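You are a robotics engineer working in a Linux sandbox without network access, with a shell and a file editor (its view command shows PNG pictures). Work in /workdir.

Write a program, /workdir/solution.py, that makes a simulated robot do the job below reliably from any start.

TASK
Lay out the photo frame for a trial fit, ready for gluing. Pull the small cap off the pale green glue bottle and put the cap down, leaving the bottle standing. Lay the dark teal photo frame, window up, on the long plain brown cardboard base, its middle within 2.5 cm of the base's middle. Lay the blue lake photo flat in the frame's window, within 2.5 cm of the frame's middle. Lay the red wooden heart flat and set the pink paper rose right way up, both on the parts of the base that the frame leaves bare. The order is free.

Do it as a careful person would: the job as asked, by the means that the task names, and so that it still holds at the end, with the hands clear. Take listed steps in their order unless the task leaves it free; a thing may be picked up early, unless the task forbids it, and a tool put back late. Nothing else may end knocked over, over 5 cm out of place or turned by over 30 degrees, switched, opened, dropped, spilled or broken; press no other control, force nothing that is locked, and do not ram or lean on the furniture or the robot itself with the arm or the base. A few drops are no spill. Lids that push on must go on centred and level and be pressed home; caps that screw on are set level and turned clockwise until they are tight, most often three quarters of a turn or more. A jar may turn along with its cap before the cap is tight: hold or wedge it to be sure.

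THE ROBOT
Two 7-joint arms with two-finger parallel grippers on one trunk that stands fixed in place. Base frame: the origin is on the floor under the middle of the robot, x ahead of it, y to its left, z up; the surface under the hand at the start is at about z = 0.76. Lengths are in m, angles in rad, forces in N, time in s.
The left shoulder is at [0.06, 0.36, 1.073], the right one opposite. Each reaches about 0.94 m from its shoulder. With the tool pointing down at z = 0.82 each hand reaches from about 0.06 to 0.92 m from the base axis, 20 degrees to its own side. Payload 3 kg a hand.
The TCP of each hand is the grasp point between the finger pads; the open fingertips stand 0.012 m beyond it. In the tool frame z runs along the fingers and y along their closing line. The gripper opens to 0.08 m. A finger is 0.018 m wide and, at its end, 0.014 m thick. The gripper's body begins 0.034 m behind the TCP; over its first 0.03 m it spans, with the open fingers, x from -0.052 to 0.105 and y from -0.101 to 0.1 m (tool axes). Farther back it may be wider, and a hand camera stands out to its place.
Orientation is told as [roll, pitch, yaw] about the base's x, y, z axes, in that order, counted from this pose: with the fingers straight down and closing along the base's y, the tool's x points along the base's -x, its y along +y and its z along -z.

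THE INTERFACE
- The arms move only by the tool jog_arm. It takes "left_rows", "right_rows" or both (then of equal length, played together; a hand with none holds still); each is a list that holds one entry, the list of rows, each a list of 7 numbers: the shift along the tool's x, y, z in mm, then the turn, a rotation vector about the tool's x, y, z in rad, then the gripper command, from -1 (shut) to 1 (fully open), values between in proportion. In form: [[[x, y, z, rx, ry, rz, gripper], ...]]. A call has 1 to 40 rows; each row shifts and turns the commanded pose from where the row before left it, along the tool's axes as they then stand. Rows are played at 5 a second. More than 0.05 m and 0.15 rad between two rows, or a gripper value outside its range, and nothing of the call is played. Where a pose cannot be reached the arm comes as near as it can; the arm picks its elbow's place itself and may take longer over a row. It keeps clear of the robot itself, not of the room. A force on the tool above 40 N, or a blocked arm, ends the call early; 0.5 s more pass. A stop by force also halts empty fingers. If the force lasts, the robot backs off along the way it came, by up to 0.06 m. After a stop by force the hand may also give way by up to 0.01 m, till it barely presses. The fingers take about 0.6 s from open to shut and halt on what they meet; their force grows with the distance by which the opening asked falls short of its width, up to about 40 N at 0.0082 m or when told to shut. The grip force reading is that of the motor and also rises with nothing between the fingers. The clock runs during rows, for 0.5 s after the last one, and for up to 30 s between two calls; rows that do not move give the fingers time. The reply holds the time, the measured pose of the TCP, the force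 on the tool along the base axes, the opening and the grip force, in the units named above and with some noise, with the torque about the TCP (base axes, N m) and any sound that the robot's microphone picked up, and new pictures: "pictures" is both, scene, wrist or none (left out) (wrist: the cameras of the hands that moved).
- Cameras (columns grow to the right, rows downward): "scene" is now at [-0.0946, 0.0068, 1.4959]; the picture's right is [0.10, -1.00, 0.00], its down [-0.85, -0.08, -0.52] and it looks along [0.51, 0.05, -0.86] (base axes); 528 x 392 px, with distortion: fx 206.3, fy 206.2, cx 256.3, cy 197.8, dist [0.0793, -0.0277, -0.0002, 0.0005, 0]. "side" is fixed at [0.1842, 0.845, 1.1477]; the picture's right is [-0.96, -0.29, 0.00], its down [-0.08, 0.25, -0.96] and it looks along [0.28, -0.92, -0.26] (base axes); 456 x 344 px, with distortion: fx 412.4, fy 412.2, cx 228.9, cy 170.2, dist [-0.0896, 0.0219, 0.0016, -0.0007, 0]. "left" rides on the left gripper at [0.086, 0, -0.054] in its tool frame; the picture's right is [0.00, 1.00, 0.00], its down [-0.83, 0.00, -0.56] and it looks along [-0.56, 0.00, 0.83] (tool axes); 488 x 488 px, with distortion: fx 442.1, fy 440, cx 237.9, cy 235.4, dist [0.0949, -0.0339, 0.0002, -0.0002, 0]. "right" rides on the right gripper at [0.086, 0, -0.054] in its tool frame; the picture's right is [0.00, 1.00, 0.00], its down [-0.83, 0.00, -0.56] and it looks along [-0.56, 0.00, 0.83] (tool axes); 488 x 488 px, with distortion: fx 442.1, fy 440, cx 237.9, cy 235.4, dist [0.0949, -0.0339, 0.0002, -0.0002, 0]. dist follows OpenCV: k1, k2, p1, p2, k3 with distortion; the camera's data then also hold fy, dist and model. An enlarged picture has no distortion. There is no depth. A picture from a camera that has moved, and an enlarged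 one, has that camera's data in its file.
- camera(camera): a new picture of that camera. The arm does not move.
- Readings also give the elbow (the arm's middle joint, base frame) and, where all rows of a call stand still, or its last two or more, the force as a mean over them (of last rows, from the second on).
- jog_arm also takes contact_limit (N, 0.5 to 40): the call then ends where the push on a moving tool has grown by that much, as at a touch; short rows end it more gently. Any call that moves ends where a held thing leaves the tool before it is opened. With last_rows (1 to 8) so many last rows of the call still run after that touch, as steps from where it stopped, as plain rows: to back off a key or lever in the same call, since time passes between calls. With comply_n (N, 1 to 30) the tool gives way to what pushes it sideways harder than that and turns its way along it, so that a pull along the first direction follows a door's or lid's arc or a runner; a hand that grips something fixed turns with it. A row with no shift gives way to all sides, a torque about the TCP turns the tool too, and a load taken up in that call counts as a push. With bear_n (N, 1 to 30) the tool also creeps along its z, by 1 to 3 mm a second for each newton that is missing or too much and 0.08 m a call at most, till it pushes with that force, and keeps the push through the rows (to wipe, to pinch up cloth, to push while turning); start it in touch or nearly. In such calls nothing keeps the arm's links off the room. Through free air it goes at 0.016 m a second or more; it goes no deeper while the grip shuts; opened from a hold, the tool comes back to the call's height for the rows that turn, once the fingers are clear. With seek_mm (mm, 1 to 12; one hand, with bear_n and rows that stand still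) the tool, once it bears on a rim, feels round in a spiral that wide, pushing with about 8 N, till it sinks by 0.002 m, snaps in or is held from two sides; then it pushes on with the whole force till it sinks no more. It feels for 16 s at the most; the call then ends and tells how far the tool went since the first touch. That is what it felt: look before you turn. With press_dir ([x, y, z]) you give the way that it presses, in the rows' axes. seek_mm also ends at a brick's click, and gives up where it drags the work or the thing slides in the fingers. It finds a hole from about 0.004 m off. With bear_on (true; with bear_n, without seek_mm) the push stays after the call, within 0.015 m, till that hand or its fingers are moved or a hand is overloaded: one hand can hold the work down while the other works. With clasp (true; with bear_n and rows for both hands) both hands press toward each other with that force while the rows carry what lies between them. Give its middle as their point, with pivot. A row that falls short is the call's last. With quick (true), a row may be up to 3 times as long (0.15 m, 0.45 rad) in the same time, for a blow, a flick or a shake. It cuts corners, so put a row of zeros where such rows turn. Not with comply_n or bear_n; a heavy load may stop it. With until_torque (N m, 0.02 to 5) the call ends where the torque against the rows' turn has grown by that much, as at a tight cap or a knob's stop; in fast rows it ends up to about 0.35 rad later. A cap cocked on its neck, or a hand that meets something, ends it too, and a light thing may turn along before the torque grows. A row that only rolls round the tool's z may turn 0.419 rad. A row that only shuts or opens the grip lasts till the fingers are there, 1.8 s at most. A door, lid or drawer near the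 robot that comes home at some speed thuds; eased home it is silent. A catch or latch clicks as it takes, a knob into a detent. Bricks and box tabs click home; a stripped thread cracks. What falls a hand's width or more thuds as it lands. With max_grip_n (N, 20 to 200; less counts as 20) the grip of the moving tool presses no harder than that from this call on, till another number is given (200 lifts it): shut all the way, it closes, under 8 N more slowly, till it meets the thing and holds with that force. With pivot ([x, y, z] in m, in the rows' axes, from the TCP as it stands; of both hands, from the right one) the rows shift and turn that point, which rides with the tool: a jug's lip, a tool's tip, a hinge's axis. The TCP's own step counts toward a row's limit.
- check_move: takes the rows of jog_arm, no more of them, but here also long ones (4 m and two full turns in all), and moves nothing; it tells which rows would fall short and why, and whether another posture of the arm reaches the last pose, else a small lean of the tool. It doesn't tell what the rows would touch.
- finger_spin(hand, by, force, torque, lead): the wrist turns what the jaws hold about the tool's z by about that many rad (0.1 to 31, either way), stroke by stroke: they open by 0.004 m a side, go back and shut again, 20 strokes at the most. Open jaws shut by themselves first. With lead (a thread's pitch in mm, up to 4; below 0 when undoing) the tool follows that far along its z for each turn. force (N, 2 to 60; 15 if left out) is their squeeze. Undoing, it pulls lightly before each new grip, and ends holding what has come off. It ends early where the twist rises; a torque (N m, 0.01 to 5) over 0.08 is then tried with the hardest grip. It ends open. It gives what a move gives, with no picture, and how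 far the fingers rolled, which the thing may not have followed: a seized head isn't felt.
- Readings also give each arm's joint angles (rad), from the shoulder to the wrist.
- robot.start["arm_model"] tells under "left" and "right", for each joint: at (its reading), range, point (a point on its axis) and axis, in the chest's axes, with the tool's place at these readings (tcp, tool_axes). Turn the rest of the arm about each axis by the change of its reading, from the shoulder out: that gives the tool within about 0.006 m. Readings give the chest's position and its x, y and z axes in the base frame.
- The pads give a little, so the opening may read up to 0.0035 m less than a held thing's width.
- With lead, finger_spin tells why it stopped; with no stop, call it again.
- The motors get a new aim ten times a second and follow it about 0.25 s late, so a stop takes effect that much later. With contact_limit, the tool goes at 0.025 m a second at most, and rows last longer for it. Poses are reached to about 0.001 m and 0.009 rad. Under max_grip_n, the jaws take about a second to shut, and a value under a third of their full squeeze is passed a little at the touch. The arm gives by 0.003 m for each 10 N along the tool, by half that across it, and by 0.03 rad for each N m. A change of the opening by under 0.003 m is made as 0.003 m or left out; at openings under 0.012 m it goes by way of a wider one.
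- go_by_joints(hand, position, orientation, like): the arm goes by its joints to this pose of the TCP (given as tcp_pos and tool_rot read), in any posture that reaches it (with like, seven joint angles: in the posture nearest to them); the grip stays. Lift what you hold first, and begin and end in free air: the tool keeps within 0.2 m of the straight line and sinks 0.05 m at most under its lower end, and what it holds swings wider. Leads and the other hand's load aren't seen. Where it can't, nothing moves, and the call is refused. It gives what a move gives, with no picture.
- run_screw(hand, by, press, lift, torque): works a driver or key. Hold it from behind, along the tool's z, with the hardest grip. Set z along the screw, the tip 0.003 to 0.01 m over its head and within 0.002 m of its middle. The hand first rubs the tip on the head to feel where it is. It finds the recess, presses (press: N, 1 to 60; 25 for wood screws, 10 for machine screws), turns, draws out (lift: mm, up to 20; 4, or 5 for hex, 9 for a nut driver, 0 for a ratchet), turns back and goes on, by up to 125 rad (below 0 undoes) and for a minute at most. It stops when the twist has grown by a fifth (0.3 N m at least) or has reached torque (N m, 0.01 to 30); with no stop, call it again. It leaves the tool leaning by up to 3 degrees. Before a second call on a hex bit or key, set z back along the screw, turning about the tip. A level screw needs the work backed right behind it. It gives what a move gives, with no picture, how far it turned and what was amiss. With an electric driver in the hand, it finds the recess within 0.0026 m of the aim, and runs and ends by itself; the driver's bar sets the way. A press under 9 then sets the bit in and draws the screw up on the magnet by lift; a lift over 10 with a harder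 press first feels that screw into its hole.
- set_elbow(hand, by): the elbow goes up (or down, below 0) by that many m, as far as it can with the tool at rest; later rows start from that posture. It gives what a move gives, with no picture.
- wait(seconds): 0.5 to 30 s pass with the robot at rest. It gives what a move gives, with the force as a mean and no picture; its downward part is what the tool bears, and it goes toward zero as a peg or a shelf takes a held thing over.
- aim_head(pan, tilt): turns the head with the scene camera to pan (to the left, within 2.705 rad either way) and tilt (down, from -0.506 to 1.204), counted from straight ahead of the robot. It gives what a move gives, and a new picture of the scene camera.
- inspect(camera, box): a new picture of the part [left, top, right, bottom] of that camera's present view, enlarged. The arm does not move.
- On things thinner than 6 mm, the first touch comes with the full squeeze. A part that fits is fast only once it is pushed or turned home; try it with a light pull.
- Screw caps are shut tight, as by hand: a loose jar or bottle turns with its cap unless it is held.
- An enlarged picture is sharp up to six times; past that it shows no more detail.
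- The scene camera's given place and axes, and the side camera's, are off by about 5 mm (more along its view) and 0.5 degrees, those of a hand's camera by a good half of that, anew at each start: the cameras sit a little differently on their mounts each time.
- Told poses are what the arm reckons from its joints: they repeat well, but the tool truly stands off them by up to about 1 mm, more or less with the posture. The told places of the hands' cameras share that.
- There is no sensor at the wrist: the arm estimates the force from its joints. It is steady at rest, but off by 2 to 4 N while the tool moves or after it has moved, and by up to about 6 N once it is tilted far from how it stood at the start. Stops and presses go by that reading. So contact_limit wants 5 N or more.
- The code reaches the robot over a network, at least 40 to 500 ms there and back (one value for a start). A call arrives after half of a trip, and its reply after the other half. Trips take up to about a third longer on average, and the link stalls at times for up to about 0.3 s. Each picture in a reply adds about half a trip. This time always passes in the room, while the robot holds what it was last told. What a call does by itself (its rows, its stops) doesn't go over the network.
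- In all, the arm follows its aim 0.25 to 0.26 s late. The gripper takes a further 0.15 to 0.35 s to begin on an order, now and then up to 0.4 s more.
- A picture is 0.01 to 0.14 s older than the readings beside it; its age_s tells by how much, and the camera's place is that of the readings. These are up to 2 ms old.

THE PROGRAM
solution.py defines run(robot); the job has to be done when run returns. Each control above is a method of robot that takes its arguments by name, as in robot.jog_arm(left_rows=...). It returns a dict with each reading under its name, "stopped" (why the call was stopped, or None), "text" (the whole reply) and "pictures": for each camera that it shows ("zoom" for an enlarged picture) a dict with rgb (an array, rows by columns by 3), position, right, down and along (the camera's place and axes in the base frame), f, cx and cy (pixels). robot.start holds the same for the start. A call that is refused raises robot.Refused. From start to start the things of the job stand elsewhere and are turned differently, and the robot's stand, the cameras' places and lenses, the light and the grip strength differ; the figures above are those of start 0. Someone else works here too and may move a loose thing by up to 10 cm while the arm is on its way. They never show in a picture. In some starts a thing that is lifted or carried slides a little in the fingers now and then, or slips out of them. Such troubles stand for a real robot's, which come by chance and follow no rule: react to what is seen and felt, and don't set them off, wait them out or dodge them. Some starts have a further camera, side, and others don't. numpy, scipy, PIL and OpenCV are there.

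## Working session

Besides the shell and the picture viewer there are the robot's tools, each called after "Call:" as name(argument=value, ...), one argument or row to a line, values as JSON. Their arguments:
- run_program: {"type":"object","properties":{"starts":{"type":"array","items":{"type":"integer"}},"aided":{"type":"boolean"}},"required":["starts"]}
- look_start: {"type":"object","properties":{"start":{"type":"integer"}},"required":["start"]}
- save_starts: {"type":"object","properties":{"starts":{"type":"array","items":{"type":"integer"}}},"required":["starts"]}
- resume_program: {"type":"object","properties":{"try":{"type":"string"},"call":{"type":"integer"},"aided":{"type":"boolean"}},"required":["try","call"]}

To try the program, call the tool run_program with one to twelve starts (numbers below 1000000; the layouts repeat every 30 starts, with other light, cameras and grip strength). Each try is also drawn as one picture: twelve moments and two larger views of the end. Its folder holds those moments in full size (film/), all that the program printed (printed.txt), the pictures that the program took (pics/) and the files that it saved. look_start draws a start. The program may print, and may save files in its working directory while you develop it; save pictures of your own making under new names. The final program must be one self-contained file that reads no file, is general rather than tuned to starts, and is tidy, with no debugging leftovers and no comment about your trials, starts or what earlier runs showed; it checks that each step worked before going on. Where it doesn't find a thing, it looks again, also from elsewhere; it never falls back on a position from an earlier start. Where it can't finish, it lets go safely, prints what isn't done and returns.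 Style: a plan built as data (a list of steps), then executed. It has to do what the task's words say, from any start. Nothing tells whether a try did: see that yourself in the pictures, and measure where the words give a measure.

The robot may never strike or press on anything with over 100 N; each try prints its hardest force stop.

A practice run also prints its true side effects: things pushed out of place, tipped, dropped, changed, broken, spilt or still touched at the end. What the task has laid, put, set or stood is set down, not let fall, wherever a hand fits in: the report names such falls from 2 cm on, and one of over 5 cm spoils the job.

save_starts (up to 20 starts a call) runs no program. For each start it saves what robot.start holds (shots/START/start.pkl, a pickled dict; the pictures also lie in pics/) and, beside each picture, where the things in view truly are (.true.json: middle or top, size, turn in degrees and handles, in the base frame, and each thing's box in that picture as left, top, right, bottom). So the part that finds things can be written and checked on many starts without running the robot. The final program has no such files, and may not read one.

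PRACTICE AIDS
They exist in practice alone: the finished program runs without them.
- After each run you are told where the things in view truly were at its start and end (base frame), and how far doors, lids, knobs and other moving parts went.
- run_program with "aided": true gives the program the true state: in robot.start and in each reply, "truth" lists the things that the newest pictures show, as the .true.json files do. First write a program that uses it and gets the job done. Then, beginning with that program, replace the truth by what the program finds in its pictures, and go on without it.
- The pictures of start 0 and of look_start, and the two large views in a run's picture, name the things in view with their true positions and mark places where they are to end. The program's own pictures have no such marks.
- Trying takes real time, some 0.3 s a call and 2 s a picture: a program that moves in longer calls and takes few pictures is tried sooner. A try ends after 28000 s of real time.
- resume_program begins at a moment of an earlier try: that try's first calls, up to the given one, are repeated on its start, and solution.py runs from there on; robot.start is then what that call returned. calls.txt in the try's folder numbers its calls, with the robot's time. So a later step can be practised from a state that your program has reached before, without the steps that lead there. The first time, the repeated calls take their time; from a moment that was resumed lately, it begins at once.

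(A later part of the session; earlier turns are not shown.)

```bash
cd /workdir; tail -c +28800 src/f_work.py; cat src/d_vision.py
```

```text
):
        """Brings the photo to the window or, where it already lies on the frame, slides it to the middle."""
        photo = self.things['photo'] if self.known('photo') else self.look('photo')
        if self.photo_seated:
            return
        if photo.at[2] > self.things['frame'].at[2]:
            self.slide_photo(self.way_to_window)
        else:
            self.carry_photo()
        self.look_at_window()

    def review(self):
        """Looks once more at the finished work."""
        self.look('base')
        self.find('frame')
        self.look_at_window()
        self.reviewed = True


# ---------------------------------------------------------------- seeing

FINGERS_IN_VIEW = 0.27  # a hand camera's picture is used down to this tangent; the fingers lie below
PHOTO_PRINT = (0.091, 0.058)  # the picture inside the photo's white margin
COLLAR_HEIGHT = 0.102  # the bottle is known by its purple collar
NOZZLE_WIDTH = 0.012
# Small things are known by the sides of their patch of colour.
PATCH = {'heart': (0.027, 0.031), 'rose': (0.023, 0.026), 'bottle': (0.022, 0.029), 'cap': (0.014, 0.017)}
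LEAST_SCORE = {'base': 0.45, 'frame': 0.5, 'photo': 0.35, 'heart': 0.55, 'rose': 0.5, 'bottle': 0.35, 'cap': 0.5}

Outline = namedtuple('Outline', 'thing sides scale')  # how much of each side shows, and seen size over true size


def ramp(values, none, full):
    return np.clip((values - none) / (full - none), 0, 1)


def smooth(layer, cells):
    return cv2.blur(cv2.blur(layer.astype(np.float32), (int(cells) | 1,) * 2), (int(cells) | 1,) * 2)


# How much a colour looks like each thing: log red and blue against green, and log green, all against the table's.
LOOKS = {
    'frame': lambda red, blue, light: ramp(red, -0.1, -0.22) * ramp(blue - red, 0.15, 0.28) * ramp(light, -0.55, -0.85),
    'base': lambda red, blue, light: (ramp(red - blue, 0.14, 0.26) * ramp(blue, -0.06, -0.14) * ramp(red, -0.02, 0.04)
                                      * ramp(red, 0.4, 0.3) * ramp(light, -1.1, -0.8)),
    'photo': lambda red, blue, light: (ramp(blue - red, 0.08, 0.24) * ramp(light + blue, -1.0, -0.75)
                                       - ramp(blue, -0.15, -0.3)),
    'heart': lambda red, blue, light: ramp(red, 0.3, 0.55) * ramp(blue, -0.12, 0.0),
    'rose': lambda red, blue, light: (ramp(red, 0.08, 0.18) * ramp(blue, -0.1, -0.02)
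                                      * np.maximum(ramp(red - blue, 0.02, 0.1), ramp(light, -0.6, -0.35))),
    'bottle': lambda red, blue, light: (ramp(red, 0.0, 0.06) * ramp(blue, 0.02, 0.08) * ramp(red - blue, 0.16, 0.08)
                                        * ramp(light, -0.4, -0.8)),
    'cap': lambda red, blue, light: ramp(red, -0.01, -0.05) * ramp(red + blue, -0.05, -0.12),
}


def pixels_of(picture, points):
    """Columns and rows at which a picture shows points."""
    local = (points - picture['position']) @ np.array([picture['right'], picture['down'], picture['along']]).T
    x, y = (local[..., k] / np.maximum(local[..., 2], 0.001) for k in (0, 1))
    k1, k2, p1, p2, k3 = picture.get('dist', np.zeros(5))
    square = np.minimum(x * x + y * y, 2.5)
    radial = 1 + square * (k1 + square * (k2 + square * k3))
    return (picture['cx'] + picture['f'] * (x * radial + 2 * p1 * x * y + p2 * (square + 2 * x * x)),
            picture['cy'] + picture.get('fy', picture['f']) * (y * radial + p1 * (square + 2 * y * y) + 2 * p2 * x * y))


def rectangle(size, count=12, part=0.84):
    """Points along the ends and the long sides of a level rectangle, their outward normals and their tangents."""
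    normals = np.repeat([[1, 0, 0], [-1, 0, 0], [0, 1, 0], [0, -1, 0]], count, axis=0)
    tangents = np.cross(UP, normals)
    along = np.tile(np.linspace(-part / 2, part / 2, count), 4)[:, None]
    return (normals / 2 + along * tangents) * [*size, 0], normals, tangents


class View:
    """Pictures from one place, redrawn as a square-celled chart of the table's plane."""

    def __init__(self, pictures, middle, span, step, lowest=np.inf):
        self.eye, self.step = pictures[0]['position'], step
        self.origin = np.asarray(middle[:2]) - span / 2
        cells = np.arange(int(span / step)) * step
        self.places = np.stack(np.broadcast_arrays(self.origin[0] + cells[:, None], self.origin[1] + cells, TABLE), -1)
        total, weights = 0, 0
        for picture in pictures:
            height, width = picture['rgb'].shape[:2]
            column, row = (values.astype(np.float32) for values in pixels_of(picture, self.places))
            last = min(height - 1, picture['cy'] + lowest * picture['f'])
            weight = np.maximum(np.min([column, width - 1 - column, row, last - row], axis=0), 0)
            colours = cv2.GaussianBlur(picture['rgb'].astype(np.float32), (0, 0), 0.8)
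            total = total + weight[..., None] * np.log(cv2.remap(colours, column, row, cv2.INTER_LINEAR) + 8)
            weights = weights + weight
        self.seen = weights > 0
        self.logs = total / np.maximum(weights, 1e-6)[..., None]
        self.tint = None

    def balance(self, edge):
        """Tells colours apart from that of the bare table nearby, which changes with the light."""
        tint = self.logs - self.logs[..., 1:2] * np.float32([1, 0, 1])
        tint = tint[..., [0, 2, 1]]
        table = self.seen & (self.places[..., 0] > edge + 0.005) & (self.places[..., 0] < edge + 0.75)
        table = table if table.sum() > 1000 else self.seen
        low, high = np.percentile(tint[table][:, 2], [65, 95])
        white = np.median(tint[table & (tint[..., 2] >= low) & (tint[..., 2] <= high)], axis=0)
        self.tint = tint - white
        for _ in range(3):
            bare = table & (np.abs(self.tint[..., :2]).max(-1) < 0.05) & (self.tint[..., 2] > -0.35)
            shading = smooth((tint - white) * bare[..., None], 90) / (smooth(bare, 90) + 0.01)[..., None]
            self.tint = tint - white - shading
        return self

    def like(self, name):
        return (LOOKS[name](*np.moveaxis(self.tint, -1, 0)) * self.seen).astype(np.float32)

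    def scale(self, z):
        """How much larger things at a height are drawn on the chart."""
        return (self.eye[2] - TABLE) / (self.eye[2] - z)

    def place(self, cell, z):
        """The point at a height that a cell of the chart shows."""
        drawn = self.origin + self.step * np.asarray(cell)
        return at_height(self.eye[:2] + (drawn - self.eye[:2]) / self.scale(z), z)

    def at_level(self, z):
        """The points at a height that all the cells show."""
        return self.eye + (self.places - self.eye) / self.scale(z)

    def sample(self, layer, points, outside=np.nan):
        """What a layer of the chart holds where it shows points."""
        drawn = self.eye[:2] + (points[..., :2] - self.eye[:2]) * self.scale(points[..., 2:])
        cells = np.moveaxis((drawn - self.origin) / self.step, -1, 0)
        return ndimage.map_coordinates(layer.astype(np.float32), cells, order=1, cval=outside)

    def covered(self, box, margin):
        """The cells that show a box, or come within a margin of it."""
        levels = np.linspace(box.top, TABLE, int((box.top - TABLE) / 0.015) + 2)
        return np.any([box_gap(box, self.at_level(z)) < margin for z in levels], axis=0)

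    def best_rectangle(self, layers, allowed, size, z, rate, fineness):
        """Tries a level rectangle at every yaw and allowed cell; gives the best score, and its middle and yaw.

        The layers are shrunk till it is about fineness cells wide and turned so that it lies along their columns.
        """
        extent = np.array(size) * self.scale(z) / self.step
        count = int(len(allowed) * min(1, fineness / extent[1]))
        shrink = len(allowed) / count
        layers = np.dstack([*layers, allowed]).astype(np.float32)
        layers = cv2.resize(layers, (count, count), interpolation=cv2.INTER_AREA)
        best = -1.0, self.eye, 0.0
        for yaw in np.linspace(0, np.pi, int(1.8 * max(fineness, 17)), endpoint=False):
            warp = cv2.getRotationMatrix2D((count / 2, count / 2), -yaw / DEG, 1) + [0, 0, count // 4]
            spun = cv2.warpAffine(layers, warp, (count * 3 // 2,) * 2)
            score = np.where(spun[..., -1] > 0.5, rate(spun[..., :-1], *(extent / shrink).round().astype(int)), -1)
            row, column = np.unravel_index(np.argmax(score), score.shape)
            if score[row, column] > best[0]:
                cell = (cv2.invertAffineTransform(warp) @ [column, row, 1])[::-1]
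                best = score[row, column], self.place((cell + 0.5) * shrink - 0.5, z), yaw
        return best

    def snap(self, layer, guess, size, depth=0.0, reach=0.006):
        """Fits a level rectangle to the line where a layer falls off.

        A solid one of some depth shows its lower edge on the sides that face the camera.
        """
        outline, normals, tangents = rectangle(size)
        levers = np.column_stack([normals[:, :2], -(outline * tangents).sum(1), np.abs(normals[:, :2]) / 2])
        layer = np.where(self.seen, layer, np.nan)
        for reach in (reach, 0.6 * reach, 0.5 * reach):
            facing = ((to_local(guess, self.eye) - outline) * normals).sum(1) > 0
            offsets = np.arange(-reach - 0.001, reach + 0.00101, 0.00025)
            local = ((outline - depth * facing[:, None] * UP)[:, None, None]
                     + offsets[:, None, None] * normals[:, None, None]
                     + np.linspace(-0.003, 0.003, 7)[:, None] * tangents[:, None, None])
            profile = self.sample(layer, to_world(guess, local)).mean(2)
            fall = np.nan_to_num(profile[:, :-8] - profile[:, 8:])
            peak = fall.max(1, keepdims=True)
            crest = np.maximum(fall - 0.7 * peak, 0) * (np.abs(np.arange(fall.shape[1]) - fall.argmax(1)[:, None]) < 8)
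            miss = crest @ offsets[4:-4] / (crest.sum(1) + 1e-9)
            clear = ramp(peak[:, 0], 0.03, 0.15)
            fit = optimize.least_squares(
                lambda x: np.r_[clear * (levers @ x - miss), 0.05 * x[:2], 0.005 * x[2], 0.3 * x[3:]],
                np.zeros(5), loss='cauchy', f_scale=0.0008, x_scale=[1, 1, 20, 1, 1]).x
            guess = Thing(to_world(guess, [*fit[:2], 0]), guess.yaw + fit[2])
        in_view = np.isfinite(profile).all(1).reshape(4, -1).sum(1)
        sides = (clear * (np.abs(levers @ fit - miss) < 0.0015)).reshape(4, -1).sum(1) / np.maximum(in_view, 3)
        return Outline(guess, sides, 1 + fit[3:].sum() / sum(size))

    def patches(self, evidence, z, thinnest=0.0):
        """Middle at a height, and short and long side, of each patch of evidence, without hollows and thin spurs."""
        solid = (smooth(evidence, 0.0015 / self.step) > 0.5).astype(np.uint8)
        brush = cv2.getStructuringElement(cv2.MORPH_ELLIPSE, (int(thinnest * self.scale(z) / self.step) | 1,) * 2)
        solid = cv2.morphologyEx(solid, cv2.MORPH_OPEN, brush)
        for contour in cv2.findContours(solid, cv2.RETR_EXTERNAL, cv2.CHAIN_APPROX_SIMPLE)[0]:
            hull = cv2.convexHull(contour)
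            moments = cv2.moments(hull)
            if moments['m00'] > 6:
                sides = (np.sort(cv2.minAreaRect(hull)[1]) + 1) * self.step / self.scale(z)
                yield self.place(np.array([moments['m01'], moments['m10']]) / moments['m00'], z), sides

    def table_edge(self, start, end, ys):
        """The first x, coming toward the robot, at which the colour changes all along the table's front; or None."""
        xs = np.arange(start, end, -self.step / 2)
        points = lattice(xs, ys, [TABLE]).reshape(len(xs), len(ys), 3)
        colours = np.dstack([self.sample(np.where(self.seen, self.logs[..., k], np.nan), points) for k in range(3)])
        change = np.percentile(np.nan_to_num(np.abs(colours[8:] - colours[:-8]).max(-1)), 35, axis=1)
        if change.max() < 0.06:
            return None
        first = np.argmax(change >= 0.06)
        crest = np.maximum(change[first:first + 14] - 0.7 * change[first:first + 14].max(), 0)
        return xs[first + 4] - self.step / 2 * (crest @ np.arange(len(crest))) / crest.sum()

    def free_space(self, edge, boxes):
        """A layer that tells how far each place is from anything on the table but these boxes."""
        odd = self.seen & (self.places[..., 0] > edge + 0.02) & (np.abs(self.tint[..., :2]).max(-1) > 0.18)
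        for box in boxes:
            odd &= ~self.covered(box, 0.015)
        return ndimage.distance_transform_edt(~ndimage.binary_opening(odd)) * self.step


def box_mean(layers, length, width):
    return cv2.blur(layers, (width | 1, length | 1), borderType=cv2.BORDER_CONSTANT)


def filled(layers, length, width):
    """Rates rectangles by the evidence in them and none beside them. Layers: evidence, and where it is known."""
    rim = max(2, width // 5)
    means = [box_mean(layers[..., :2], *extent) for extent in ((length, width), (rim, width), (length, rim))]
    inside, ends, sides = (mean[..., 0] / np.maximum(mean[..., 1], 0.45) for mean in means)
    beside = [np.roll(np.maximum(mean, 0), way * (extent // 2 + rim), axis) for way in (-1, 1)
              for axis, (mean, extent) in enumerate(((ends, length), (sides, width)))]
    return (inside - 0.7 * np.max(beside, axis=0) - 0.3 * np.mean(beside, axis=0)) * (0.7 + 0.3 * means[0][..., 1])


def margined(layers, length, width):
    """Rates rectangles by the evidence in them and a light margin round them. Layers: as for filled, and lightness."""
    known, light, margin = layers[..., 1] > 0.99, layers[..., 2], 0
    for way, (axis, extent, strip) in product((-1, 1), ((0, length, (1, width)), (1, width, (length, 1)))):
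        rise = ramp(np.roll(light, way, axis) - np.roll(light, -way, axis), 0.05, 0.3)
        rise *= np.roll(known, 1, axis) & np.roll(known, -1, axis)
        margin += np.roll(box_mean(rise, *strip), way * (extent // 2), axis) / 4
    return margin * (0.4 + 0.6 * box_mean(layers[..., 0], length, width))


def hand_view(picture):
    """The chart of a hand camera's picture, about as fine as the picture."""
    distance = (TABLE - picture['position'][2]) / picture['along'][2]
    step = 1.1 * distance / picture['f']
    return View([picture], picture['position'] + distance * picture['along'], 560 * step, step, FINGERS_IN_VIEW)


def heart_shape(points):
    """Which points lie on a heart whose lobes point along x."""
    x, y = points[..., 0], np.abs(points[..., 1])
    return (np.hypot(x - 0.0063, y - 0.0078) < 0.0082) | ((x < 0.0063) & (y < np.minimum(x + 0.0145, 0.014)))


def fallen_cap_shape(points):
    """Which points lie on a fallen cap whose narrow, closed end points along x."""
    x, y = points[..., 0], np.abs(points[..., 1])
    return (np.abs(x) < 0.0115) & (y < 0.0065 - 0.087 * x)


SHAPES = {'heart': (heart_shape, 0.0017), 'cap': (fallen_cap_shape, -0.0006)}  # with the x of the centre of the area
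MILLIMETRE_GRID = lattice(*[np.linspace(-0.02, 0.02, 41)] * 2, [0])


def fallen_cap(view, cap):
    """The cap if it lies on its side: from straight above it then covers some 290 square millimetres, not 150."""
    return cap if view.sample(view.like('cap'), cap.at + MILLIMETRE_GRID + 0.01 * UP, 0).sum() > 220 else None


def overturned_rose(view, rose):
    """The rose, with its yaw toward the petals, if from straight above it shows its pale and even underside."""
    x, y, _ = MILLIMETRE_GRID.T
    disc = MILLIMETRE_GRID[np.hypot((x + 0.0028) / 0.0065, y / 0.008) < 1] + 0.011 * UP
    light = view.tint[..., 2]
    rough = np.abs(light - smooth(light, 5))
    rose = min((rose._replace(yaw=yaw) for yaw in np.arange(0, 360, 10) * DEG),
               key=lambda guess: view.sample(rough, to_world(guess, disc), 0).mean())
    disc = to_world(rose, disc)
    return rose if view.sample(rough, disc, 0).mean() < 0.03 and view.sample(light, disc, 0).mean() > -0.95 else None


def nozzle_shows(view, bottle):
    """Whether the top of the bottle is purple, as it is without the cap."""
    nozzle = bottle.at + lattice([-0.001, 0.001], [-0.001, 0.001], [CAP_SEAT + 0.003, CAP_SEAT + 0.007])
    return view.sample(view.like('bottle'), nozzle, 0).mean() > 0.25


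def held_collar(picture):
    """Which pixels between the fingers, in a hand camera's picture, show the collar of a held bottle."""
    row, column = int(picture['cy']), int(picture['cx'])
    purple = np.log(cv2.blur(picture['rgb'][row:, column - 100:column + 100], (7, 7)) + 8.0) @ [1, -2, 1]
    return purple > np.mean(np.percentile(purple, [40, 92]))


def spot_patch(view, name, allowed, z):
    """Finds a small thing by the size of its patch of colour."""
    found = [(0.0, None)]
    height = COLLAR_HEIGHT if name == 'bottle' else SIZE[name][2] / 2
    for spur in (0, NOZZLE_WIDTH) if name == 'bottle' else (0,):
        for middle, sides in view.patches(view.like(name) * allowed, z + height, spur):
            score = np.prod(np.minimum(sides / PATCH[name], PATCH[name] / sides))
            thing = Thing(at_height(middle, z), 0.0)
            around = middle + lattice(*[np.linspace(-0.008, 0.008, 7)] * 2, [0])
            if name == 'rose':
                score *= np.percentile(view.sample(view.tint[..., 0], around, 0), 70) < 0.55  # paler than the heart
            elif name == 'bottle' and score > LEAST_SCORE[name]:
                green_body = view.sample(view.like('cap'), around - 0.025 * UP, 0).mean()
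                score *= ramp(green_body, 0.05, 0.25) * (nozzle_shows(view, thing) == bool(spur))
            found.append((score, thing))
    return max(found, key=lambda item: item[0])


def spot(view, name, allowed, z, cover=()):
    """Where a thing that lies at about a height is best seen among the allowed cells: a score, and the thing."""
    known = view.seen
    for box in cover:
        known = known & ~view.covered(box, 0.002)
    if name in PATCH:
        return spot_patch(view, name, allowed & known, z)
    size = PHOTO_PRINT if name == 'photo' else SIZE[name][:2]
    rate, fineness = (margined, 38) if name == 'photo' and view.step < 0.0015 else (filled, 18)
    layers = [view.like(name) * known, known, view.logs[..., 0]]
    score, middle, yaw = view.best_rectangle(layers, allowed, size, z + SIZE[name][2], rate, fineness)
    return score, Thing(at_height(middle, z), yaw)


def refine(view, name, thing):
    """Measures a spotted thing closely; gives None where its outline does not show well enough."""
    z, height = thing.at[2], SIZE[name][2]
    if name in SHAPES:
        evidence, points, (shape, centre) = view.like(name), MILLIMETRE_GRID + height / 2 * UP, SHAPES[name]
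        guesses = [Thing(thing.at - centre * flat(yaw), yaw) for yaw in np.arange(0, 360, 3) * DEG]
        misfits = [np.abs(view.sample(evidence, to_world(guess, points), 0) - shape(points)).sum() for guess in guesses]
        return guesses[np.argmin(misfits)]
    if name in PATCH:
        return thing
    top = thing._replace(at=thing.at + height * UP)
    if name == 'photo':
        outline = view.snap(-view.logs[..., 0], top, PHOTO_PRINT, reach=0.004)
        if outline.sides[:2].max() < 0.6 or outline.sides[2:].min() < 0.65:
            return None
    else:
        outline = view.snap(view.like(name), top, SIZE[name][:2], height, reach=0.008)
    return Thing(at_height(outline.thing.at, z), outline.thing.yaw)


def window_outline(view, frame):
    """The rim of the frame's window, which need not be cut in its very middle; None while something lies there."""
    top = frame._replace(at=frame.at + SIZE['frame'][2] * UP)
    inside = to_world(top, lattice(*[np.linspace(-0.5, 0.5, 15)] * 2, [0]) * [*WINDOW, 0])
    if view.sample(view.like('frame'), inside, 0).mean() < 0.8:
        return None
    return view.snap(-view.logs.mean(-1), top, WINDOW, reach=0.004)


def lies_within(view, rim, photo):
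    """Whether the photo rests nowhere on the window's rim.

    A dark line has to show between the rim and the white margin. At the near end the rim hides
    that line, so there the photo has to stop well short of it.
    """
    near, offset = np.sign(to_local(rim, view.eye)[0]), to_local(rim, photo.at)
    points, normals, _ = rectangle(np.array(WINDOW) - 0.0012, count=60, part=0.98)
    line = view.sample(view.tint[..., 2], to_world(rim, points[normals[:, 0] != near]), 0)
    return np.sort(line)[-3] < -0.5 and near * offset[0] < 0.0045 and apart(rim.at, photo.at) < 0.012


def survey_pictures(robot):
    """Enlarged pictures of the head camera that cover the table."""
    whole = robot.aim_head(pan=0.0, tilt=0.82)['pictures']['scene']
    height, width = whole['rgb'].shape[:2]
    pictures = []
    for xs, ys in product(((0.13, 0.6), (0.58, 1.25)), ((-0.6, 0.02), (-0.02, 0.58))):
        corners = np.column_stack(pixels_of(whole, lattice(xs, ys, [TABLE]))).clip(0, [width - 1, height - 1])
        box = [int(value) for value in (*corners.min(0), *corners.max(0))]
        pictures.append(robot.inspect(camera='scene', box=box)['pictures']['zoom'])
    return pictures
```

```bash
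cd /workdir; cat dev/mka.sh dev/mk2.sh dev/spy.py dev/mock.py dev/sub.py; cat /tmp/st.py /tmp/ed.py; ls dev runs; nproc
```

```text
cd /workdir; cat src/[a-g]_*.py > final.py; cat final.py dev/spy.py "$@" > solution.py; python3 -c "import solution"
cd /workdir/dev; (OMP_NUM_THREADS=1 python3 mock.py ${3:-../solution.py} "range($1,$2,2)" > /tmp/a.txt &  OMP_NUM_THREADS=1 python3 mock.py ${3:-../solution.py} "range($1+1,$2,2)" > /tmp/b.txt; wait); sort -n /tmp/a.txt /tmp/b.txt > /tmp/c.txt
grep '\[' /tmp/c.txt | cut -c1-260; awk '{s+=$3; c+=$5; w+=$9; n++; if($11<0.02)l++} END{print n,"runs: sim",s/n,"calls",c/n,"swings",w/n,"at limit",l}' /tmp/c.txt


# ======== development only: logs calls, pictures and errors against the truth
import pickle, traceback
NAMES={'bottle':'glue bottle','frame':'photo frame','base':'cardboard base','photo':'lake photo','heart':'wooden heart','rose':'rolled paper rose','cap':'glue bottle cap'}
TRUTH={}; SHOTS=[]; LOG=[]
def log(*a): LOG.append(' '.join(map(str,a)))
def note(rep):
    tr=rep.get('truth')
    if tr:
        if isinstance(tr,dict): tr=tr.get('things',tr)
        for t in tr:
            if 'centre' in t: TRUTH[t['name']]=t
    return rep
def true_thing(name):
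    t=TRUTH.get(NAMES[name])
    if t is None: return None
    if name=='photo':
        c=np.array(t['own_corners']); return Thing(np.r_[c.mean(0)[:2],c[:,2].min()],bearing(c[2]+c[3]-c[1]-c[0]))
    return Thing(np.r_[t['centre'][:2],t['foot_top_z'][0]],(t['yaw']+90-5*(name=='base'))*DEG)
class Spy:
    def __init__(s,robot):
        s.r=robot; s.start=note(robot.start); s.Refused=robot.Refused; s.n=0; s.tag='survey'; s.job=None
    def __getattr__(s,k):
        def call(**a):
            s.n+=1
            rep=note(getattr(s.r,k)(**a))
            for c,p in (rep.get('pictures') or {}).items():
                SHOTS.append(dict(call=s.n,tag='survey' if c in('scene','zoom') else s.tag,cam=c,pic={k:v for k,v in p.items() if k!='rgb'},png=cv2.imencode('.png',p['rgb'])[1],truth={n:true_thing(n) and tuple(true_thing(n)) for n in NAMES},
                    known={n:tuple(t) for n,t in s.job.things.items()},edge=s.job.edge,error=getattr(s.job,c).pose.axes@getattr(s.job,c).camera_error if c in('left','right') else s.job.head_error))
            if k in('jog_arm','go_by_joints'):
                h=a.get('hand') or ('left' if 'left_rows' in a else 'right')
                log(f"  {s.n} t={rep['t']} {k[:3]} {h[0]} n={len(a.get(h+'_rows',[[]])[0])} p={rep[h+'_tcp_pos']} F={rep[h+'_contact_force']} op={rep[h+'_opening']} {rep['stopped'] or ''}")
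            return rep
        return call
_spot,_spotted,_see,_measure,_edge,_true,_carry_out,_run,_init=spot,Bench.spotted,Bench.see,Bench.measure,Bench.look_at_edge,Bench.true_cameras,carry_out,run,Job.__init__
def spot(view,name,*a):
    r=_spot(view,name,*a); view.score=r[0]; return r
def miss(name,t):
    T=true_thing(name)
    if not t: return 'NONE'
    return f'{np.round(t.at,4)} {t.yaw/DEG:.1f}'+('' if T is None else f' err {np.round(1000*(t.at-T.at),1)} {wrap(t.yaw-T.yaw,2*np.pi if name=="heart" else np.pi)/DEG*(name not in("rose","bottle")):.1f}')
def bow():
    t=TRUTH.get('lake photo')
    return '' if not t else f" corners {[round(1000*(c[2]-TABLE)) for c in t['own_corners']]} top {round(1000*(t['top_z']-TABLE))}"
def spotted(self,view,name,allowed):
    t=_spotted(self,view,name,allowed)
    if view.eye[2]>1.4: log(' survey',name,f'{view.score:.2f}',miss(name,t))
    return t
def see(self,view,name):
    r=_see(self,view,name); log(' see',self.robot.n,name,f'{view.score:.2f}',miss(name,r and self.things[name]),bow() if name=='photo' else f"tilt {TRUTH.get(NAMES['cap'],{}).get('tilt')}" if name=='cap' else ''); return r
def measure(self,hand,name):
    self.robot.tag=name; r=_measure(self,hand,name)
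    if name in('frame','photo') and self.window: log(' window',np.round(1000*self.window.thing.at[:2],1),np.round(self.window.sides,1),round(self.window.scale,3),'seated',self.photo_seated)
    return r
def look_at_edge(self):
    self.robot.tag='edge'; e=self.edge; _edge(self); log(' edge',round(e,4),'->',round(self.edge,4))
def true_cameras(self):
    _true(self); log(' trued',np.round(1000*self.right.camera_error,1),np.round(1000*self.head_error,1))
def init(self,robot): _init(self,robot); robot.job=self
Bench.spotted,Bench.see,Bench.measure,Bench.look_at_edge,Job.__init__=spotted,see,measure,look_at_edge,init
PLAN=[s._replace(action=true_cameras) if s.action is _true else s for s in PLAN]
def carry_out(job,step):
    if not step.is_done(job): log('STEP',step.goal,job.robot.n)
    _carry_out(job,step)
_print=print
def print(*a): log('PRINT',*a); _print(*a)
def run(robot):
    try: _run(Spy(robot))
    except Exception: print(traceback.format_exc())
    finally:
        open('log.txt','w').write('\n'.join(LOG)+'\n'); pickle.dump(SHOTS,open('shots.pkl','wb'))
"""Kinematic stand-in for the robot: only for checking routes offline."""
import sys,time,io,contextlib,importlib.util,numpy as np
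sys.path.insert(0,'/workdir/dev'); import lay
spec=importlib.util.spec_from_file_location('S',sys.argv[1]); S=importlib.util.module_from_spec(spec); spec.loader.exec_module(S)
from scipy.spatial.transform import Rotation as Rot
DEG=S.DEG
class Mock:
    Refused=RuntimeError
    def __init__(m,s,jit=0):
        st=lay.start(s%30); th=lay.things(s%30); rng=np.random.default_rng(s)
        m.T={k:S.Thing(S.at_height(th[n]['centre'],0.76),(th[n].get('yaw',-83)+90)*DEG) for k,n in S.NAMES.items() if k!='cap'}
        m.edge=m.T['photo'].at[0]-0.38
        if s>=30:
            k=['base','heart','rose','frame','bottle'][(s//30-1)%5]
            for _ in range(200):
                t=S.Thing(m.T[k].at+rng.uniform(0.04,0.1)*S.flat(rng.uniform(0,7)),m.T[k].yaw+rng.uniform(-.5,.5))
                P=S.to_world(t,S.lattice(np.linspace(-.5,.5,7),np.linspace(-.5,.5,5),[0])*S.SIZE[k])*[1,1,0]
                if P[:,0].min()>m.edge+0.01 and all(S.box_gap(S.box_of(o,m.T[o]),P).min()>0.015 for o in m.T if o!=k) and t.at[0]<0.92: m.T[k]=t; break
        m.arm={h:S.Arm(st['arm_model'][h],np.array(st['chest position'])) for h in('left','right')}
        m.q={h:np.array(st[h+'_joint angles']) for h in m.arm}; m.op={h:0.08 for h in m.arm}; m.held={h:None for h in m.arm}
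        m.t=0; m.calls=0; m.pic=st['pictures']; m.swings=0; m.minlim=9; m.npic=0
        m.start={**st,**m.rep()}
    def pose(m,h):
        a,R=m.arm[h].forward(m.q[h][None])[:2]; return S.Pose(a[0],R[0])
    def rep(m,stop=None):
        r={'t':round(m.t,1),'stopped':stop}
        for h in m.arm:
            p=m.pose(h); r[h+'_tcp_pos']=np.round(p.at,4).tolist(); r[h+'_tool_rot']=Rot.from_matrix(p.axes@S.TOOL_AT_REST).as_euler('xyz').tolist()
            r[h+'_joint angles']=m.q[h].tolist(); r[h+'_opening']=m.op[h]; r[h+'_contact_force']=[0,0,0]; r[h+'_grip_force']=20
        S.true_thing=lambda n: m.T.get(n)
        return r
    def support(m,p,skip=None):
        z=0.76
        for k in('base','frame'):
            if k!=skip and S.box_gap(S.box_of(k,m.T[k]),p*[1,1,0])<0: z=max(z,m.T[k].at[2]+(0.01 if k=='base' else 0.004))
        return z
    def jog_arm(m,**a):
        h='left' if 'left_rows' in a else 'right'; rows=a[h+'_rows'][0]; p=m.pose(h); m.calls+=1; m.t+=0.8; stop=None
        assert len(rows)<=40
        for r in rows:
            assert np.linalg.norm(r[:3])<=50 and np.linalg.norm(r[3:6])<=0.15
            old=p; p=S.Pose(p.at+p.axes@r[:3]/1000,p.axes@S.turned(r[3:6])); m.t+=max(0.2,np.linalg.norm(r[:3])/25 if 'contact_limit' in a else 0)
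            q=m.q[h][None]
            for _ in range(4): q,_m=m.arm[h].follow(q,S.Pose(p.at[None],p.axes[None]))
            m.q[h]=q[0]; m.minlim=min(m.minlim,np.minimum(q-m.arm[h].low,m.arm[h].high-q).min())
            k=m.held[h] or ('photo' if 'bear_n' in a else None)
            if k:
                d=p.axes@old.axes.T; m.T[k]=S.Thing(p.at+d@(m.T[k].at-old.at),m.T[k].yaw+Rot.from_matrix(d).as_rotvec()[2])
            w=(r[6]+1)*0.04
            if w<1e-6 and not m.held[h]:
                k=min(m.T,key=lambda k:np.linalg.norm(m.T[k].at+[0,0,0.06*(k=='bottle')]-p.at)-{'frame':.04,'photo':.04,'base':-1}.get(k,0))
                if k=='bottle' and h=='right': k='cap'; m.T[k]=S.Thing(m.T['bottle'].at+[0,0,.109],0)
                m.held[h]=k; m.op[h]={'cap':.0126,'bottle':.038,'heart':.027,'rose':.024,'frame':.0187,'photo':.0017}[k]; m.t+=2
            elif w>1e-6:
                k=m.held[h]; m.op[h]=w; m.held[h]=None
                if k=='photo': m.T[k]=S.Thing(m.T['frame'].at+[0,0,.004],m.T['frame'].yaw)
                elif k: m.T[k]=m.T[k]._replace(at=S.at_height(m.T[k].at,m.support(m.T[k].at,k)))
            if 'contact_limit' in a:
                k=m.held[h]; low=m.T[k].at if k else min(S.fingertips(p,m.op[h]),key=lambda v:v[2])
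                if low[2]<m.support(m.T[k].at if k else p.at,k)-0.0001 and p.at[0]>m.edge: stop='force'; break
        return m.rep(stop)
    def go_by_joints(m,hand,position,orientation,like):
        m.t+=1.5+np.abs(m.q[hand]-like).max(); m.q[hand]=np.array(like); m.calls+=1; m.swings+=1; return m.rep()
    def camera(m,camera): m.calls+=1; m.npic+=1; return {**m.rep(),'pictures':m.pic}
    def aim_head(m,**a): return m.camera('scene')
    def inspect(m,**a): return m.camera('scene')
class FakeView:
    eye=np.array([0,0,1.]); score=1
    def balance(s,e): return s
    def table_edge(s,*a): return M.edge+0.002
    def sample(s,l,p,o): return np.ones(np.shape(p)[:-1])
S.hand_view=lambda p: FakeView()
def f_see(self,view,name):
    t=M.T[name]; old=self.things.get(name)
    if old and name not in S.PATCH: t=t._replace(yaw=old.yaw+S.wrap(t.yaw-old.yaw,np.pi))
    self.things[name]=t; self.presumed.discard(name); return True
def f_survey(self,ruled_out=()):
    self.park(self.right); self.bottle_held or self.park(self.left)
    if self.chart is None: self.edge=M.edge
    self.chart=FakeView()
    for n in S.SURVEYED: self.things.setdefault(n,M.T[n])
S._see=f_see; S.Bench.survey=f_survey; S.PLAN[0]=S.PLAN[0]._replace(action=f_survey)
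S.lies_within=lambda v,r,p: S.apart(r.at,p.at)<0.012; S.refine=lambda v,n,t: t; S.nozzle_shows=lambda v,b: 'cap' in M.T
S.RIGHTING={k:(lambda v,t: None,*r[1:]) for k,r in S.RIGHTING.items()}; S.held_collar=lambda p: np.ones(3,bool)
S.window_outline=lambda v,f: S.Outline(f,np.ones(4),1.0)
class Quiet(S.Spy):
    def __getattr__(s,k):
        def call(**a):
            rep=getattr(s.r,k)(**a)
            if k in('jog_arm','go_by_joints'):
                h=a.get('hand') or ('left' if 'left_rows' in a else 'right'); print(' ',k,h,rep['t'],rep[h+'_tcp_pos'],np.round(rep[h+'_joint angles'],2),rep['stopped'] or '')
            return rep
        return call
S.Spy=Quiet; S.log=print; S.print=print
import os; os.chdir('/tmp')
for s in eval(sys.argv[2]):
    M=m=Mock(s); t0=time.time(); f=io.StringIO()
    with contextlib.redirect_stdout(f): S.run(m)
    out=f.getvalue(); step=''; bad=[]
    for l in out.splitlines():
        if l.startswith('STEP'): step=l
        if l.startswith(('Trying','Not done','Traceback','PRESS')): bad.append(l)
    if len(sys.argv)>3: print(out)
    print(s,f'sim {m.t:.0f}s calls {m.calls} pics {m.npic} swings {m.swings} lim {m.minlim:.2f} cpu {time.time()-t0:.0f}s',bad or '',flush=True)
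def sub(p,*pairs):
    s=open(p).read()
    for a,b in pairs:
        assert s.count(a)==1,(a,s.count(a)); s=s.replace(a,b)
    open(p,'w').write(s)
def between(p,a,b,new):
    s=open(p).read(); i=s.index(a); j=s.index(b,i) if b else len(s); open(p,'w').write(s[:i]+new+s[j:])
import re,glob,os,numpy as np
rows=[]
for p in sorted(glob.glob('/workdir/runs/0[1-9]*_*/log.txt')):
    L=open(p).read().splitlines(); run=p.split('/')[-2]; seq=[]; fr=None; stood=None; prev=None
    for i,l in enumerate(L):
        m=re.match(r'\s+\d+ t=.* jog r n=(\d+) p=\[(.*?)\].*op=([\d.]+)',l)
        if m:
            P=np.array(eval(m[2])); op=float(m[3])
            if prev and prev[1]<0.003 and prev[1]>0.0005 and 0.027<op<0.032: stood=P; seq.append('LAID')
            if 0.022<op<0.026 and 'stopped' in l and 0.783<P[2]<0.797 and seq and 'force on the tool ch' in l: seq.append('press')
            prev=(P,op)
        m=re.match(r' see \d+ frame \S+ \[(.*?)\] (\S+)',l)
        if m: fr=(np.array(m[1].split(),float),float(m[2]))
        m=re.match(r' see \d+ photo \S+ \[(.*?)\] (\S+)(.*)',l)
        if m and stood is not None and fr and i+1<len(L) and L[i+1].startswith(' window') and seq[-1] in('LAID','press'):
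            ph=np.array(m[1].split(),float)
            if ph[2]<0.772: seq.append('off'); continue
            w=np.array(re.search(r'\[(.*?)\]',L[i+1])[1].split(),float)/1000; a=np.radians(fr[1]); R=np.array([[np.cos(a),-np.sin(a)],[np.sin(a),np.cos(a)]])
            d=(ph[:2]-fr[0][:2])@R-w; sg=np.sign(((fr[0]-stood)[:2]@R)[0]); dy=(float(m[2])-fr[1]+90)%180-90
            c=re.search(r'corners (.*)',m[3]); seated=L[i+1].endswith('True')
            if seq[-1]=='LAID': rows.append((sg*d[0]*1e3,sg*d[1]*1e3,dy,seated,stood[2],int(run[:3])))
            seq.append(f"({sg*d[0]*1e3:.1f},{sg*d[1]*1e3:.1f},{dy:.1f}){'ok' if seated else 'NO'}{' '+c[1] if c and not seated else ''}")
    if any('NO' in s or s=='off' for s in seq): print(run,' '.join(seq)[:260])
R=np.array(rows,float); R=R[R[:,5]>=19]; print(len(R)); np.set_printoptions(precision=1,suppress=True,linewidth=170)
for k in range(3): print(np.sort(R[:,k]))
import sys; sys.path.insert(0,'/workdir/dev')
from sub import *
between('/workdir/src/d_vision.py','def overturned_rose(','def nozzle_shows(','''def overturned_rose(view, rose):
    """The rose, with its yaw toward the petals, if from straight above it shows its pale and even underside."""
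    x, y, _ = MILLIMETRE_GRID.T
    disc = MILLIMETRE_GRID[np.hypot((x + 0.0028) / 0.0065, y / 0.008) < 1] + 0.011 * UP
    light = view.tint[..., 2]
    rough = np.abs(light - smooth(light, 5))
    rose = min((rose._replace(yaw=yaw) for yaw in np.arange(0, 360, 10) * DEG),
               key=lambda guess: view.sample(rough, to_world(guess, disc), 0).mean())
    disc = to_world(rose, disc)
    return rose if view.sample(rough, disc, 0).mean() < 0.03 and view.sample(light, disc, 0).mean() > -0.95 else None


''')
sub('/workdir/src/a_head.py',
("""def at_height(point, z):""","""def angle_between(axes, others):
    return np.arccos(np.clip((np.sum(axes * others) - 1) / 2, -1, 1))


def at_height(point, z):"""))
sub('/workdir/src/c_hand.py',
("""        turn = Rotation.from_matrix(self.pose.axes.T @ pose.axes).magnitude()
        return np.linalg.norm(self.pose.at - pose.at) < distance and turn < angle
""","""        return np.linalg.norm(self.pose.at - pose.at) < distance and angle_between(self.pose.axes, pose.axes) < angle
"""))
sub('/workdir/src/e_job.py',
("""            return 0.7 * sum((poor @ CAMERA_AXIS) @ (axes @ CAMERA_AXIS) > np.cos(28 * DEG) for poor in self.poor_views)
""","""            return 0.7 * sum(angle_between(poor, axes) < 50 * DEG for poor in self.poor_views)
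"""))
sub('/workdir/src/f_work.py',
("""        if hand.pose.at[2] > grip.at[2] + 0.002:
""","""        if hand.pose.at[2] > grip.at[2] + 0.002:
            self.poor_views.append(grip.axes)
"""))
between('/workdir/src/f_work.py','    def stand_up(self, name):','    def let_go(self, side):','''    def clear_spot(self, name):
        """A place on the table, near a small thing, with room for the fingers all round."""
        own = at_height(self.things[name].at, TABLE)
        places = own + lattice(*[np.linspace(-0.1, 0.1, 11)] * 2, [0])
        room = np.minimum(self.space(places, name), places[:, 0] - self.edge)
        stretch = np.maximum(np.linalg.norm((places - self.hand_for(name).arm.shoulder)[:, :2], axis=1) - 0.66, 0)
        return places[np.argmax(np.minimum(room, 0.05) - 0.2 * np.linalg.norm(places - own, axis=1) - 0.4 * stretch)]

    def stand_up(self, name):
        """Tilts a fallen cap or rose upright in a clear place; one that lies awkwardly is only moved and turned."""
        hand, thing, spot = self.hand_for(name), self.things[name], self.clear_spot(name)
        _, width, offset, dip, height = RIGHTING[name]
        grip = tips_on(to_world(thing, [offset, 0, 0.001]), tool(thing.yaw, 116 * DEG))
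        moves = [(grip, Pose(spot + height * UP, tool(heading, dip)), 0) for heading in ROUND]
        handy = np.sign(hand.arm.shoulder[1]) * np.array([-135, 60]) * DEG
        for way, yaw in product(ROUND, handy[np.abs(wrap(handy - thing.yaw)) > 30 * DEG]):
            grip = tips_on(thing.at + 0.001 * UP, tool(thing.yaw + way))
            moves.append((grip, carried(grip, thing, Thing(spot, yaw)), 1 + abs(np.sin(way))))
        options = []
        for grip, end, cost in moves:
            lifted = shifted(grip, 0.025 * UP)
            options.append(Option([lifted, grip, lifted, raised(end, lifted.at[2]), end],
                                  cost + 3 * self.finger_cost(grip, width, name)))
        hand.asked = width
        _, grip, lifted, over, end = hand.begin(self.shunning(options), self.room(hand, name)).poses
        self.close_on(hand, name, grip)
        try:
            hand.move(lifted, over, step=0.012)
            self.set_down(hand, name, end)
        finally:
            self.presume(name, hand.pose.at, 0.0)

''')
sub('/workdir/src/f_work.py',("(overturned_rose, 0.043,","(overturned_rose, 0.038,"))
dev:
aided.py
chaos.py
crop.py
e1.py
e2.py
e3.py
e4.py
e5.py
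e6.py
e7.py
e8.py
e9.py
exp_bottle.py
exp_cap.py
exp_cap2.py
exp_rose.py
exp_rose2.py
exp_rose3.py
kin0.py
lay.py
mk.sh
mk2.sh
mka.sh
mkchaos.py
mm.py
mock.py
p.py
plan0.py
plan1.py
plan2.py
rect.py
rosed.py
roselog.sh
rosemock.py
roset.py
shots.py
spy.py
stats.py
sub.py
surv2.py
v0.py
v1.py
v2.py
v3.py
w1.py
w2.py
xlib.py

runs:
003_start0
004_start0
005_start0
006_start0
007_start0
008_start0
009_start0
010_start0
011_start0
012_start1
012_start17
012_start19
012_start22
012_start23
012_start4
013_start1
014_start12
014_start2
014_start3
014_start5
014_start6
014_start8
015_start37
015_start39
015_start40
015_start41
015_start43
015_start44
015_start45
015_start46
015_start48
015_start50
015_start51
015_start54
016_start39
017_start39
018_start39
019_start39
020_start0
020_start1
020_start10
020_start11
020_start2
020_start3
020_start4
020_start5
020_start6
020_start7
020_start8
020_start9
021_start10
021_start5
022_start10
022_start13
022_start14
022_start15
022_start16
022_start18
022_start20
022_start21
022_start24
022_start25
022_start5
022_start7
023_start1
023_start10
023_start14
023_start16
023_start26
023_start3
024_start0
024_start2
024_start27
024_start28
025_start10
025_start18
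025_start29
025_start31
025_start32
025_start33
025_start34
025_start35
025_start36
025_start38
025_start42
025_start47
026_start60
026_start61
026_start62
026_start63
026_start64
026_start65
026_start66
026_start67
026_start68
026_start69
026_start83
026_start89
027_start0
027_start11
027_start23
028_start0
028_start11
028_start23
029_start13
029_start20
029_start47
029_start5
030_start31
030_start32
030_start33
030_start34
030_start36
030_start37
030_start38
030_start39
030_start40
030_start43
030_start44
030_start65
031_start13
031_start22
031_start5
031_start65
032_start1
032_start14
032_start27
033_start70
033_start71
033_start72
033_start73
033_start74
033_start75
033_start76
033_start77
033_start78
033_start79
033_start80
033_start81
2
```

```bash
cd /workdir; ls runs/033_start72; sed -n 1,12p runs/033_start72/calls.txt | cut -c1-260; python3 /tmp/st.py; grep -n -m3 -B12 -A3 "no clear way" runs/033_start71/log.txt | head -40
```

```text
calls.txt
film
film.png
log.txt
pics
printed.txt
shots.pkl
solution.py
1 1.7 s jog_arm
2 3.6 s jog_arm
3 5.0 s aim_head
4 5.6 s inspect
5 6.1 s inspect
6 6.7 s inspect
7 7.2 s inspect
8 12.6 s go_by_joints
9 14.1 s jog_arm
10 14.4 s camera
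11 16.0 s jog_arm
12 21.6 s go_by_joints
014_start12 LAID (4.4,1.4,0.2)NO
014_start2 LAID press press (0.9,0.2,-0.2)NO
014_start3 LAID (8.6,4.8,0.2)NO press press (-1.2,-3.1,0.9)NO press press (-1.6,-1.1,0.0)NO
014_start5 LAID (5.3,-0.5,0.0)NO
014_start6 LAID (7.8,2.4,0.1)NO press press (0.1,-0.9,-0.3)NO
014_start8 LAID (2.9,2.9,0.6)NO
015_start39 LAID (3.8,1.2,0.4)NO press press off press press off LAID (8.5,1.4,0.9)NO press press (1.2,0.3,0.9)ok
015_start40 LAID (4.7,0.2,-2.4)NO press press (-0.4,1.4,0.4)ok
015_start41 LAID (2.3,3.5,0.8)NO press press (4.0,2.3,-0.1)NO press press (0.6,-0.4,0.2)ok
015_start43 LAID (4.5,0.8,0.4)NO press press (-0.1,1.0,0.7)ok
015_start44 LAID (5.3,1.3,0.4)NO press press (0.3,0.7,0.0)ok
015_start45 LAID (3.8,1.8,0.4)NO press press (-0.3,0.4,-0.5)ok
015_start46 LAID (4.3,1.3,-0.4)NO press press (0.3,1.0,-0.3)ok
015_start48 LAID (4.1,1.7,0.1)NO press press (-1.8,0.4,-0.3)ok
015_start50 LAID (4.3,0.7,-0.6)NO press press (-1.4,-1.1,-0.1)ok
015_start51 LAID (5.6,1.1,0.2)NO press press (0.9,-0.4,0.3)ok
015_start54 LAID (4.3,0.7,0.3)NO press press (-0.0,-0.8,0.1)ok
020_start0 LAID (-20.0,-19.3,22.9)NO [22, 24, 18, 14] top 24 press press (-0.7,-0.1,3.2)ok
020_start11 LAID off LAID (6.2,0.9,1.1)ok
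020_start2 LAID (8.2,50.5,-3.1)NO [18, 21, 21, 19] top 23 press press (0.4,41.5,-14.2)NO [21, 20, 18, 21] top 23 press press (0.5,42.0,-14.1)NO [21, 20, 18, 21] top 23 press press (-1.1,27.3,0.4)NO [22, 14, 15, 23] top 23 press press (5.9,28.6,4.3)NO [22, 14, 16, 23] top
020_start3 LAID off LAID (6.5,0.7,0.4)ok
020_start4 LAID (-61.1,39.4,-7.3)NO [22, 20, 17, 19] top 23 press press off press press (-17.3,32.6,-32.7)NO [19, 15, 18, 21] top 22
020_start5 LAID (5.3,0.4,-0.1)NO [14, 14, 14, 14] top 17 press press (0.6,0.4,-0.3)ok
020_start8 LAID (5.2,1.8,0.9)NO [14, 14, 14, 14] top 17 press press (0.6,-1.1,0.2)ok press (0.7,-0.8,0.2)ok
022_start13 LAID (10.5,3.0,-1.0)NO [21, 14, 14, 21] top 21 press press (4.6,0.0,-1.7)ok
022_start16 LAID (1.5,3.4,1.4)NO [21, 14, 14, 21] top 22 press press (2.4,1.2,-0.1)ok
022_start21 LAID (5.0,-0.8,0.8)NO [14, 14, 14, 14] top 17 press press (-1.3,0.4,0.1)ok
022_start5 LAID (5.0,1.7,-0.1)NO [14, 14, 14, 14] top 17 press (0.6,-1.1,0.1)ok
022_start7 LAID (4.9,1.4,0.3)NO [14, 14, 14, 14] top 17 press press (1.1,-0.2,-0.2)ok press (1.1,0.1,-0.2)ok
025_start34 LAID (3.2,6.9,1.5)NO [21, 14, 14, 21] top 22 press press (3.6,3.2,1.0)NO [14, 14, 14, 14] top 17 press press (1.0,-0.3,0.5)ok
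025_start35 LAID (4.4,0.6,0.5)NO [14, 14, 14, 14] top 17 press press (-0.2,-1.5,0.4)ok
025_start36 LAID (1.9,3.9,0.3)NO [21, 14, 14, 21] top 21 press press press (2.0,-3.0,1.1)NO [14, 14, 14, 14] top 17 press press (-0.4,0.5,0.2)ok
025_start47 LAID (4.7,0.1,0.4)NO [14, 14, 14, 14] top 17 press (-0.6,-2.3,0.9)ok press press (0.3,-0.7,0.3)ok
026_start60 LAID (2.9,3.1,-0.2)NO press press (4.6,1.9,0.1)NO press (2.2,-0.5,0.6)ok
026_start65 LAID (4.6,1.1,0.3)NO press (-1.2,-1.5,0.4)ok
026_start67 LAID (4.5,0.6,0.8)NO press (1.4,0.4,0.4)ok
026_start68 LAID (5.2,0.9,0.4)NO press (-0.0,0.1,0.4)ok
033_start70 LAID (1.9,3.9,0.8)NO press press (2.7,0.7,-0.2)ok
033_start72 LAID (8.7,3.8,0.1)NO press (-2.2,-3.3,0.8)NO press (-3.3,1.1,-4.0)NO press (-4.3,3.1,-1.2)NO press (-10.5,-7.6,7.7)NO press (-9.1,-7.4,8.4)NO press (-9.4,-9.6,-0.2)NO press (6.2,-13.6,-89.5)NO press (-4.9,-8.1,5.2)NO press (-7.1,0.9,1.6)NO
033_start73 LAID (3.3,3.5,-0.3)NO press press (4.1,1.0,0.3)ok
033_start81 LAID (5.7,0.4,-0.3)NO press (-0.1,-1.1,0.1)ok
59
[-61.1 -20.    1.5   1.9   1.9   2.9   3.1   3.2   3.3   3.3   3.5   3.6   3.6   3.6   3.6   3.7   3.8   3.8   3.8   4.    4.    4.    4.    4.1   4.1   4.3   4.3   4.4
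   4.5   4.5   4.6   4.7   4.9   5.    5.    5.2   5.2   5.3   5.7   5.8   5.8   5.9   6.1   6.2   6.2   6.2   6.3   6.5   6.6   6.6   6.7   6.8   6.9   6.9   7.1   7.4
   8.2   8.7  10.5]
[-19.3  -0.8  -0.5  -0.3  -0.2  -0.1  -0.   -0.    0.1   0.3   0.4   0.4   0.4   0.5   0.6   0.6   0.7   0.7   0.7   0.7   0.8   0.9   0.9   0.9   1.1   1.1   1.1   1.1
   1.1   1.2   1.2   1.2   1.4   1.4   1.6   1.6   1.7   1.7   1.8   1.8   1.9   2.    2.    2.2   2.2   2.2   2.3   2.3   2.5   3.    3.1   3.4   3.5   3.8   3.9   3.9
   6.9  39.4  50.5]
[-7.3 -3.1 -1.  -0.7 -0.7 -0.5 -0.4 -0.3 -0.3 -0.2 -0.2 -0.2 -0.1 -0.1 -0.1 -0.1  0.1  0.1  0.1  0.1  0.2  0.2  0.2  0.2  0.2  0.2  0.3  0.3  0.3  0.3  0.3  0.3  0.3
  0.3  0.4  0.4  0.4  0.4  0.4  0.5  0.5  0.6  0.6  0.6  0.6  0.8  0.8  0.8  0.8  0.9  0.9  0.9  1.   1.1  1.4  1.5  1.6  1.6 22.9]
198-  208 t=355.2 jog l n=2 p=[0.5245, 0.2797, 0.8422] F=[-2.2, 1.2, -1.8] op=0.0377 
199-  210 t=356.8 jog l n=2 p=[0.5348, 0.269, 0.8417] F=[-3.2, 0.1, -1.7] op=0.0377 
200-  212 t=358.5 jog l n=2 p=[0.5449, 0.2592, 0.8421] F=[-3.4, 0.1, -2.8] op=0.0377 
201-  214 t=360.1 jog l n=2 p=[0.5565, 0.2485, 0.8421] F=[-1.7, 0.2, -2.0] op=0.0377 
202-PRINT Trying to stand the bottle back in its place: the bottle has shifted in the fingers.
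203-  216 t=362.2 jog l n=4 p=[0.5567, 0.2487, 0.8421] F=[-1.6, 0.0, -1.2] op=0.0377 
204-  217 t=363.7 jog l n=40 p=[0.5567, 0.2487, 0.842] F=[-2.0, 0.0, -0.3] op=0.0377 stopped in row 4 (left hand): the force on the tool changed by as much as was asked; the commanded pose now lies on the row's line, as far along as the tool got
205-  218 t=364.9 jog l n=2 p=[0.5567, 0.2484, 0.8452] F=[-0.3, 0.1, -2.8] op=0.0377 
206-  219 t=366.8 jog l n=40 p=[0.5569, 0.2487, 0.8422] F=[-2.1, -0.8, -1.6] op=0.0377 stopped in row 5 (left hand): the force on the tool changed by as much as was asked; the commanded pose now lies on the row's line, as far along as the tool got
207-  220 t=367.8 jog l n=1 p=[0.5568, 0.2486, 0.8428] F=[-2.0, -0.5, -2.9] op=0.0377 
208-  221 t=369.9 jog l n=2 p=[0.5569, 0.2486, 0.8429] F=[-1.9, -0.5, -1.8] op=0.0799 
209-  222 t=373.3 jog l n=13 p=[0.5465, 0.3074, 0.9697] F=[-2.0, -1.6, -2.0] op=0.0799 
210:PRINT Trying to stand the bottle back in its place: no clear way for the left arm.
211-  223 t=375.5 jog l n=6 p=[0.5372, 0.3663, 0.9764] F=[-0.4, -0.7, -3.0] op=0.0799 
212:PRINT Trying to stand the bottle back in its place: no clear way for the left arm.
213:PRINT Trying to stand the bottle back in its place: no clear way for the left arm.
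214-PRINT Trying to stand the bottle back in its place: no clear way for the left arm.
215-PRINT Trying to stand the bottle back in its place: no clear way for the left arm.
216-STEP see that the cap stands 223
```

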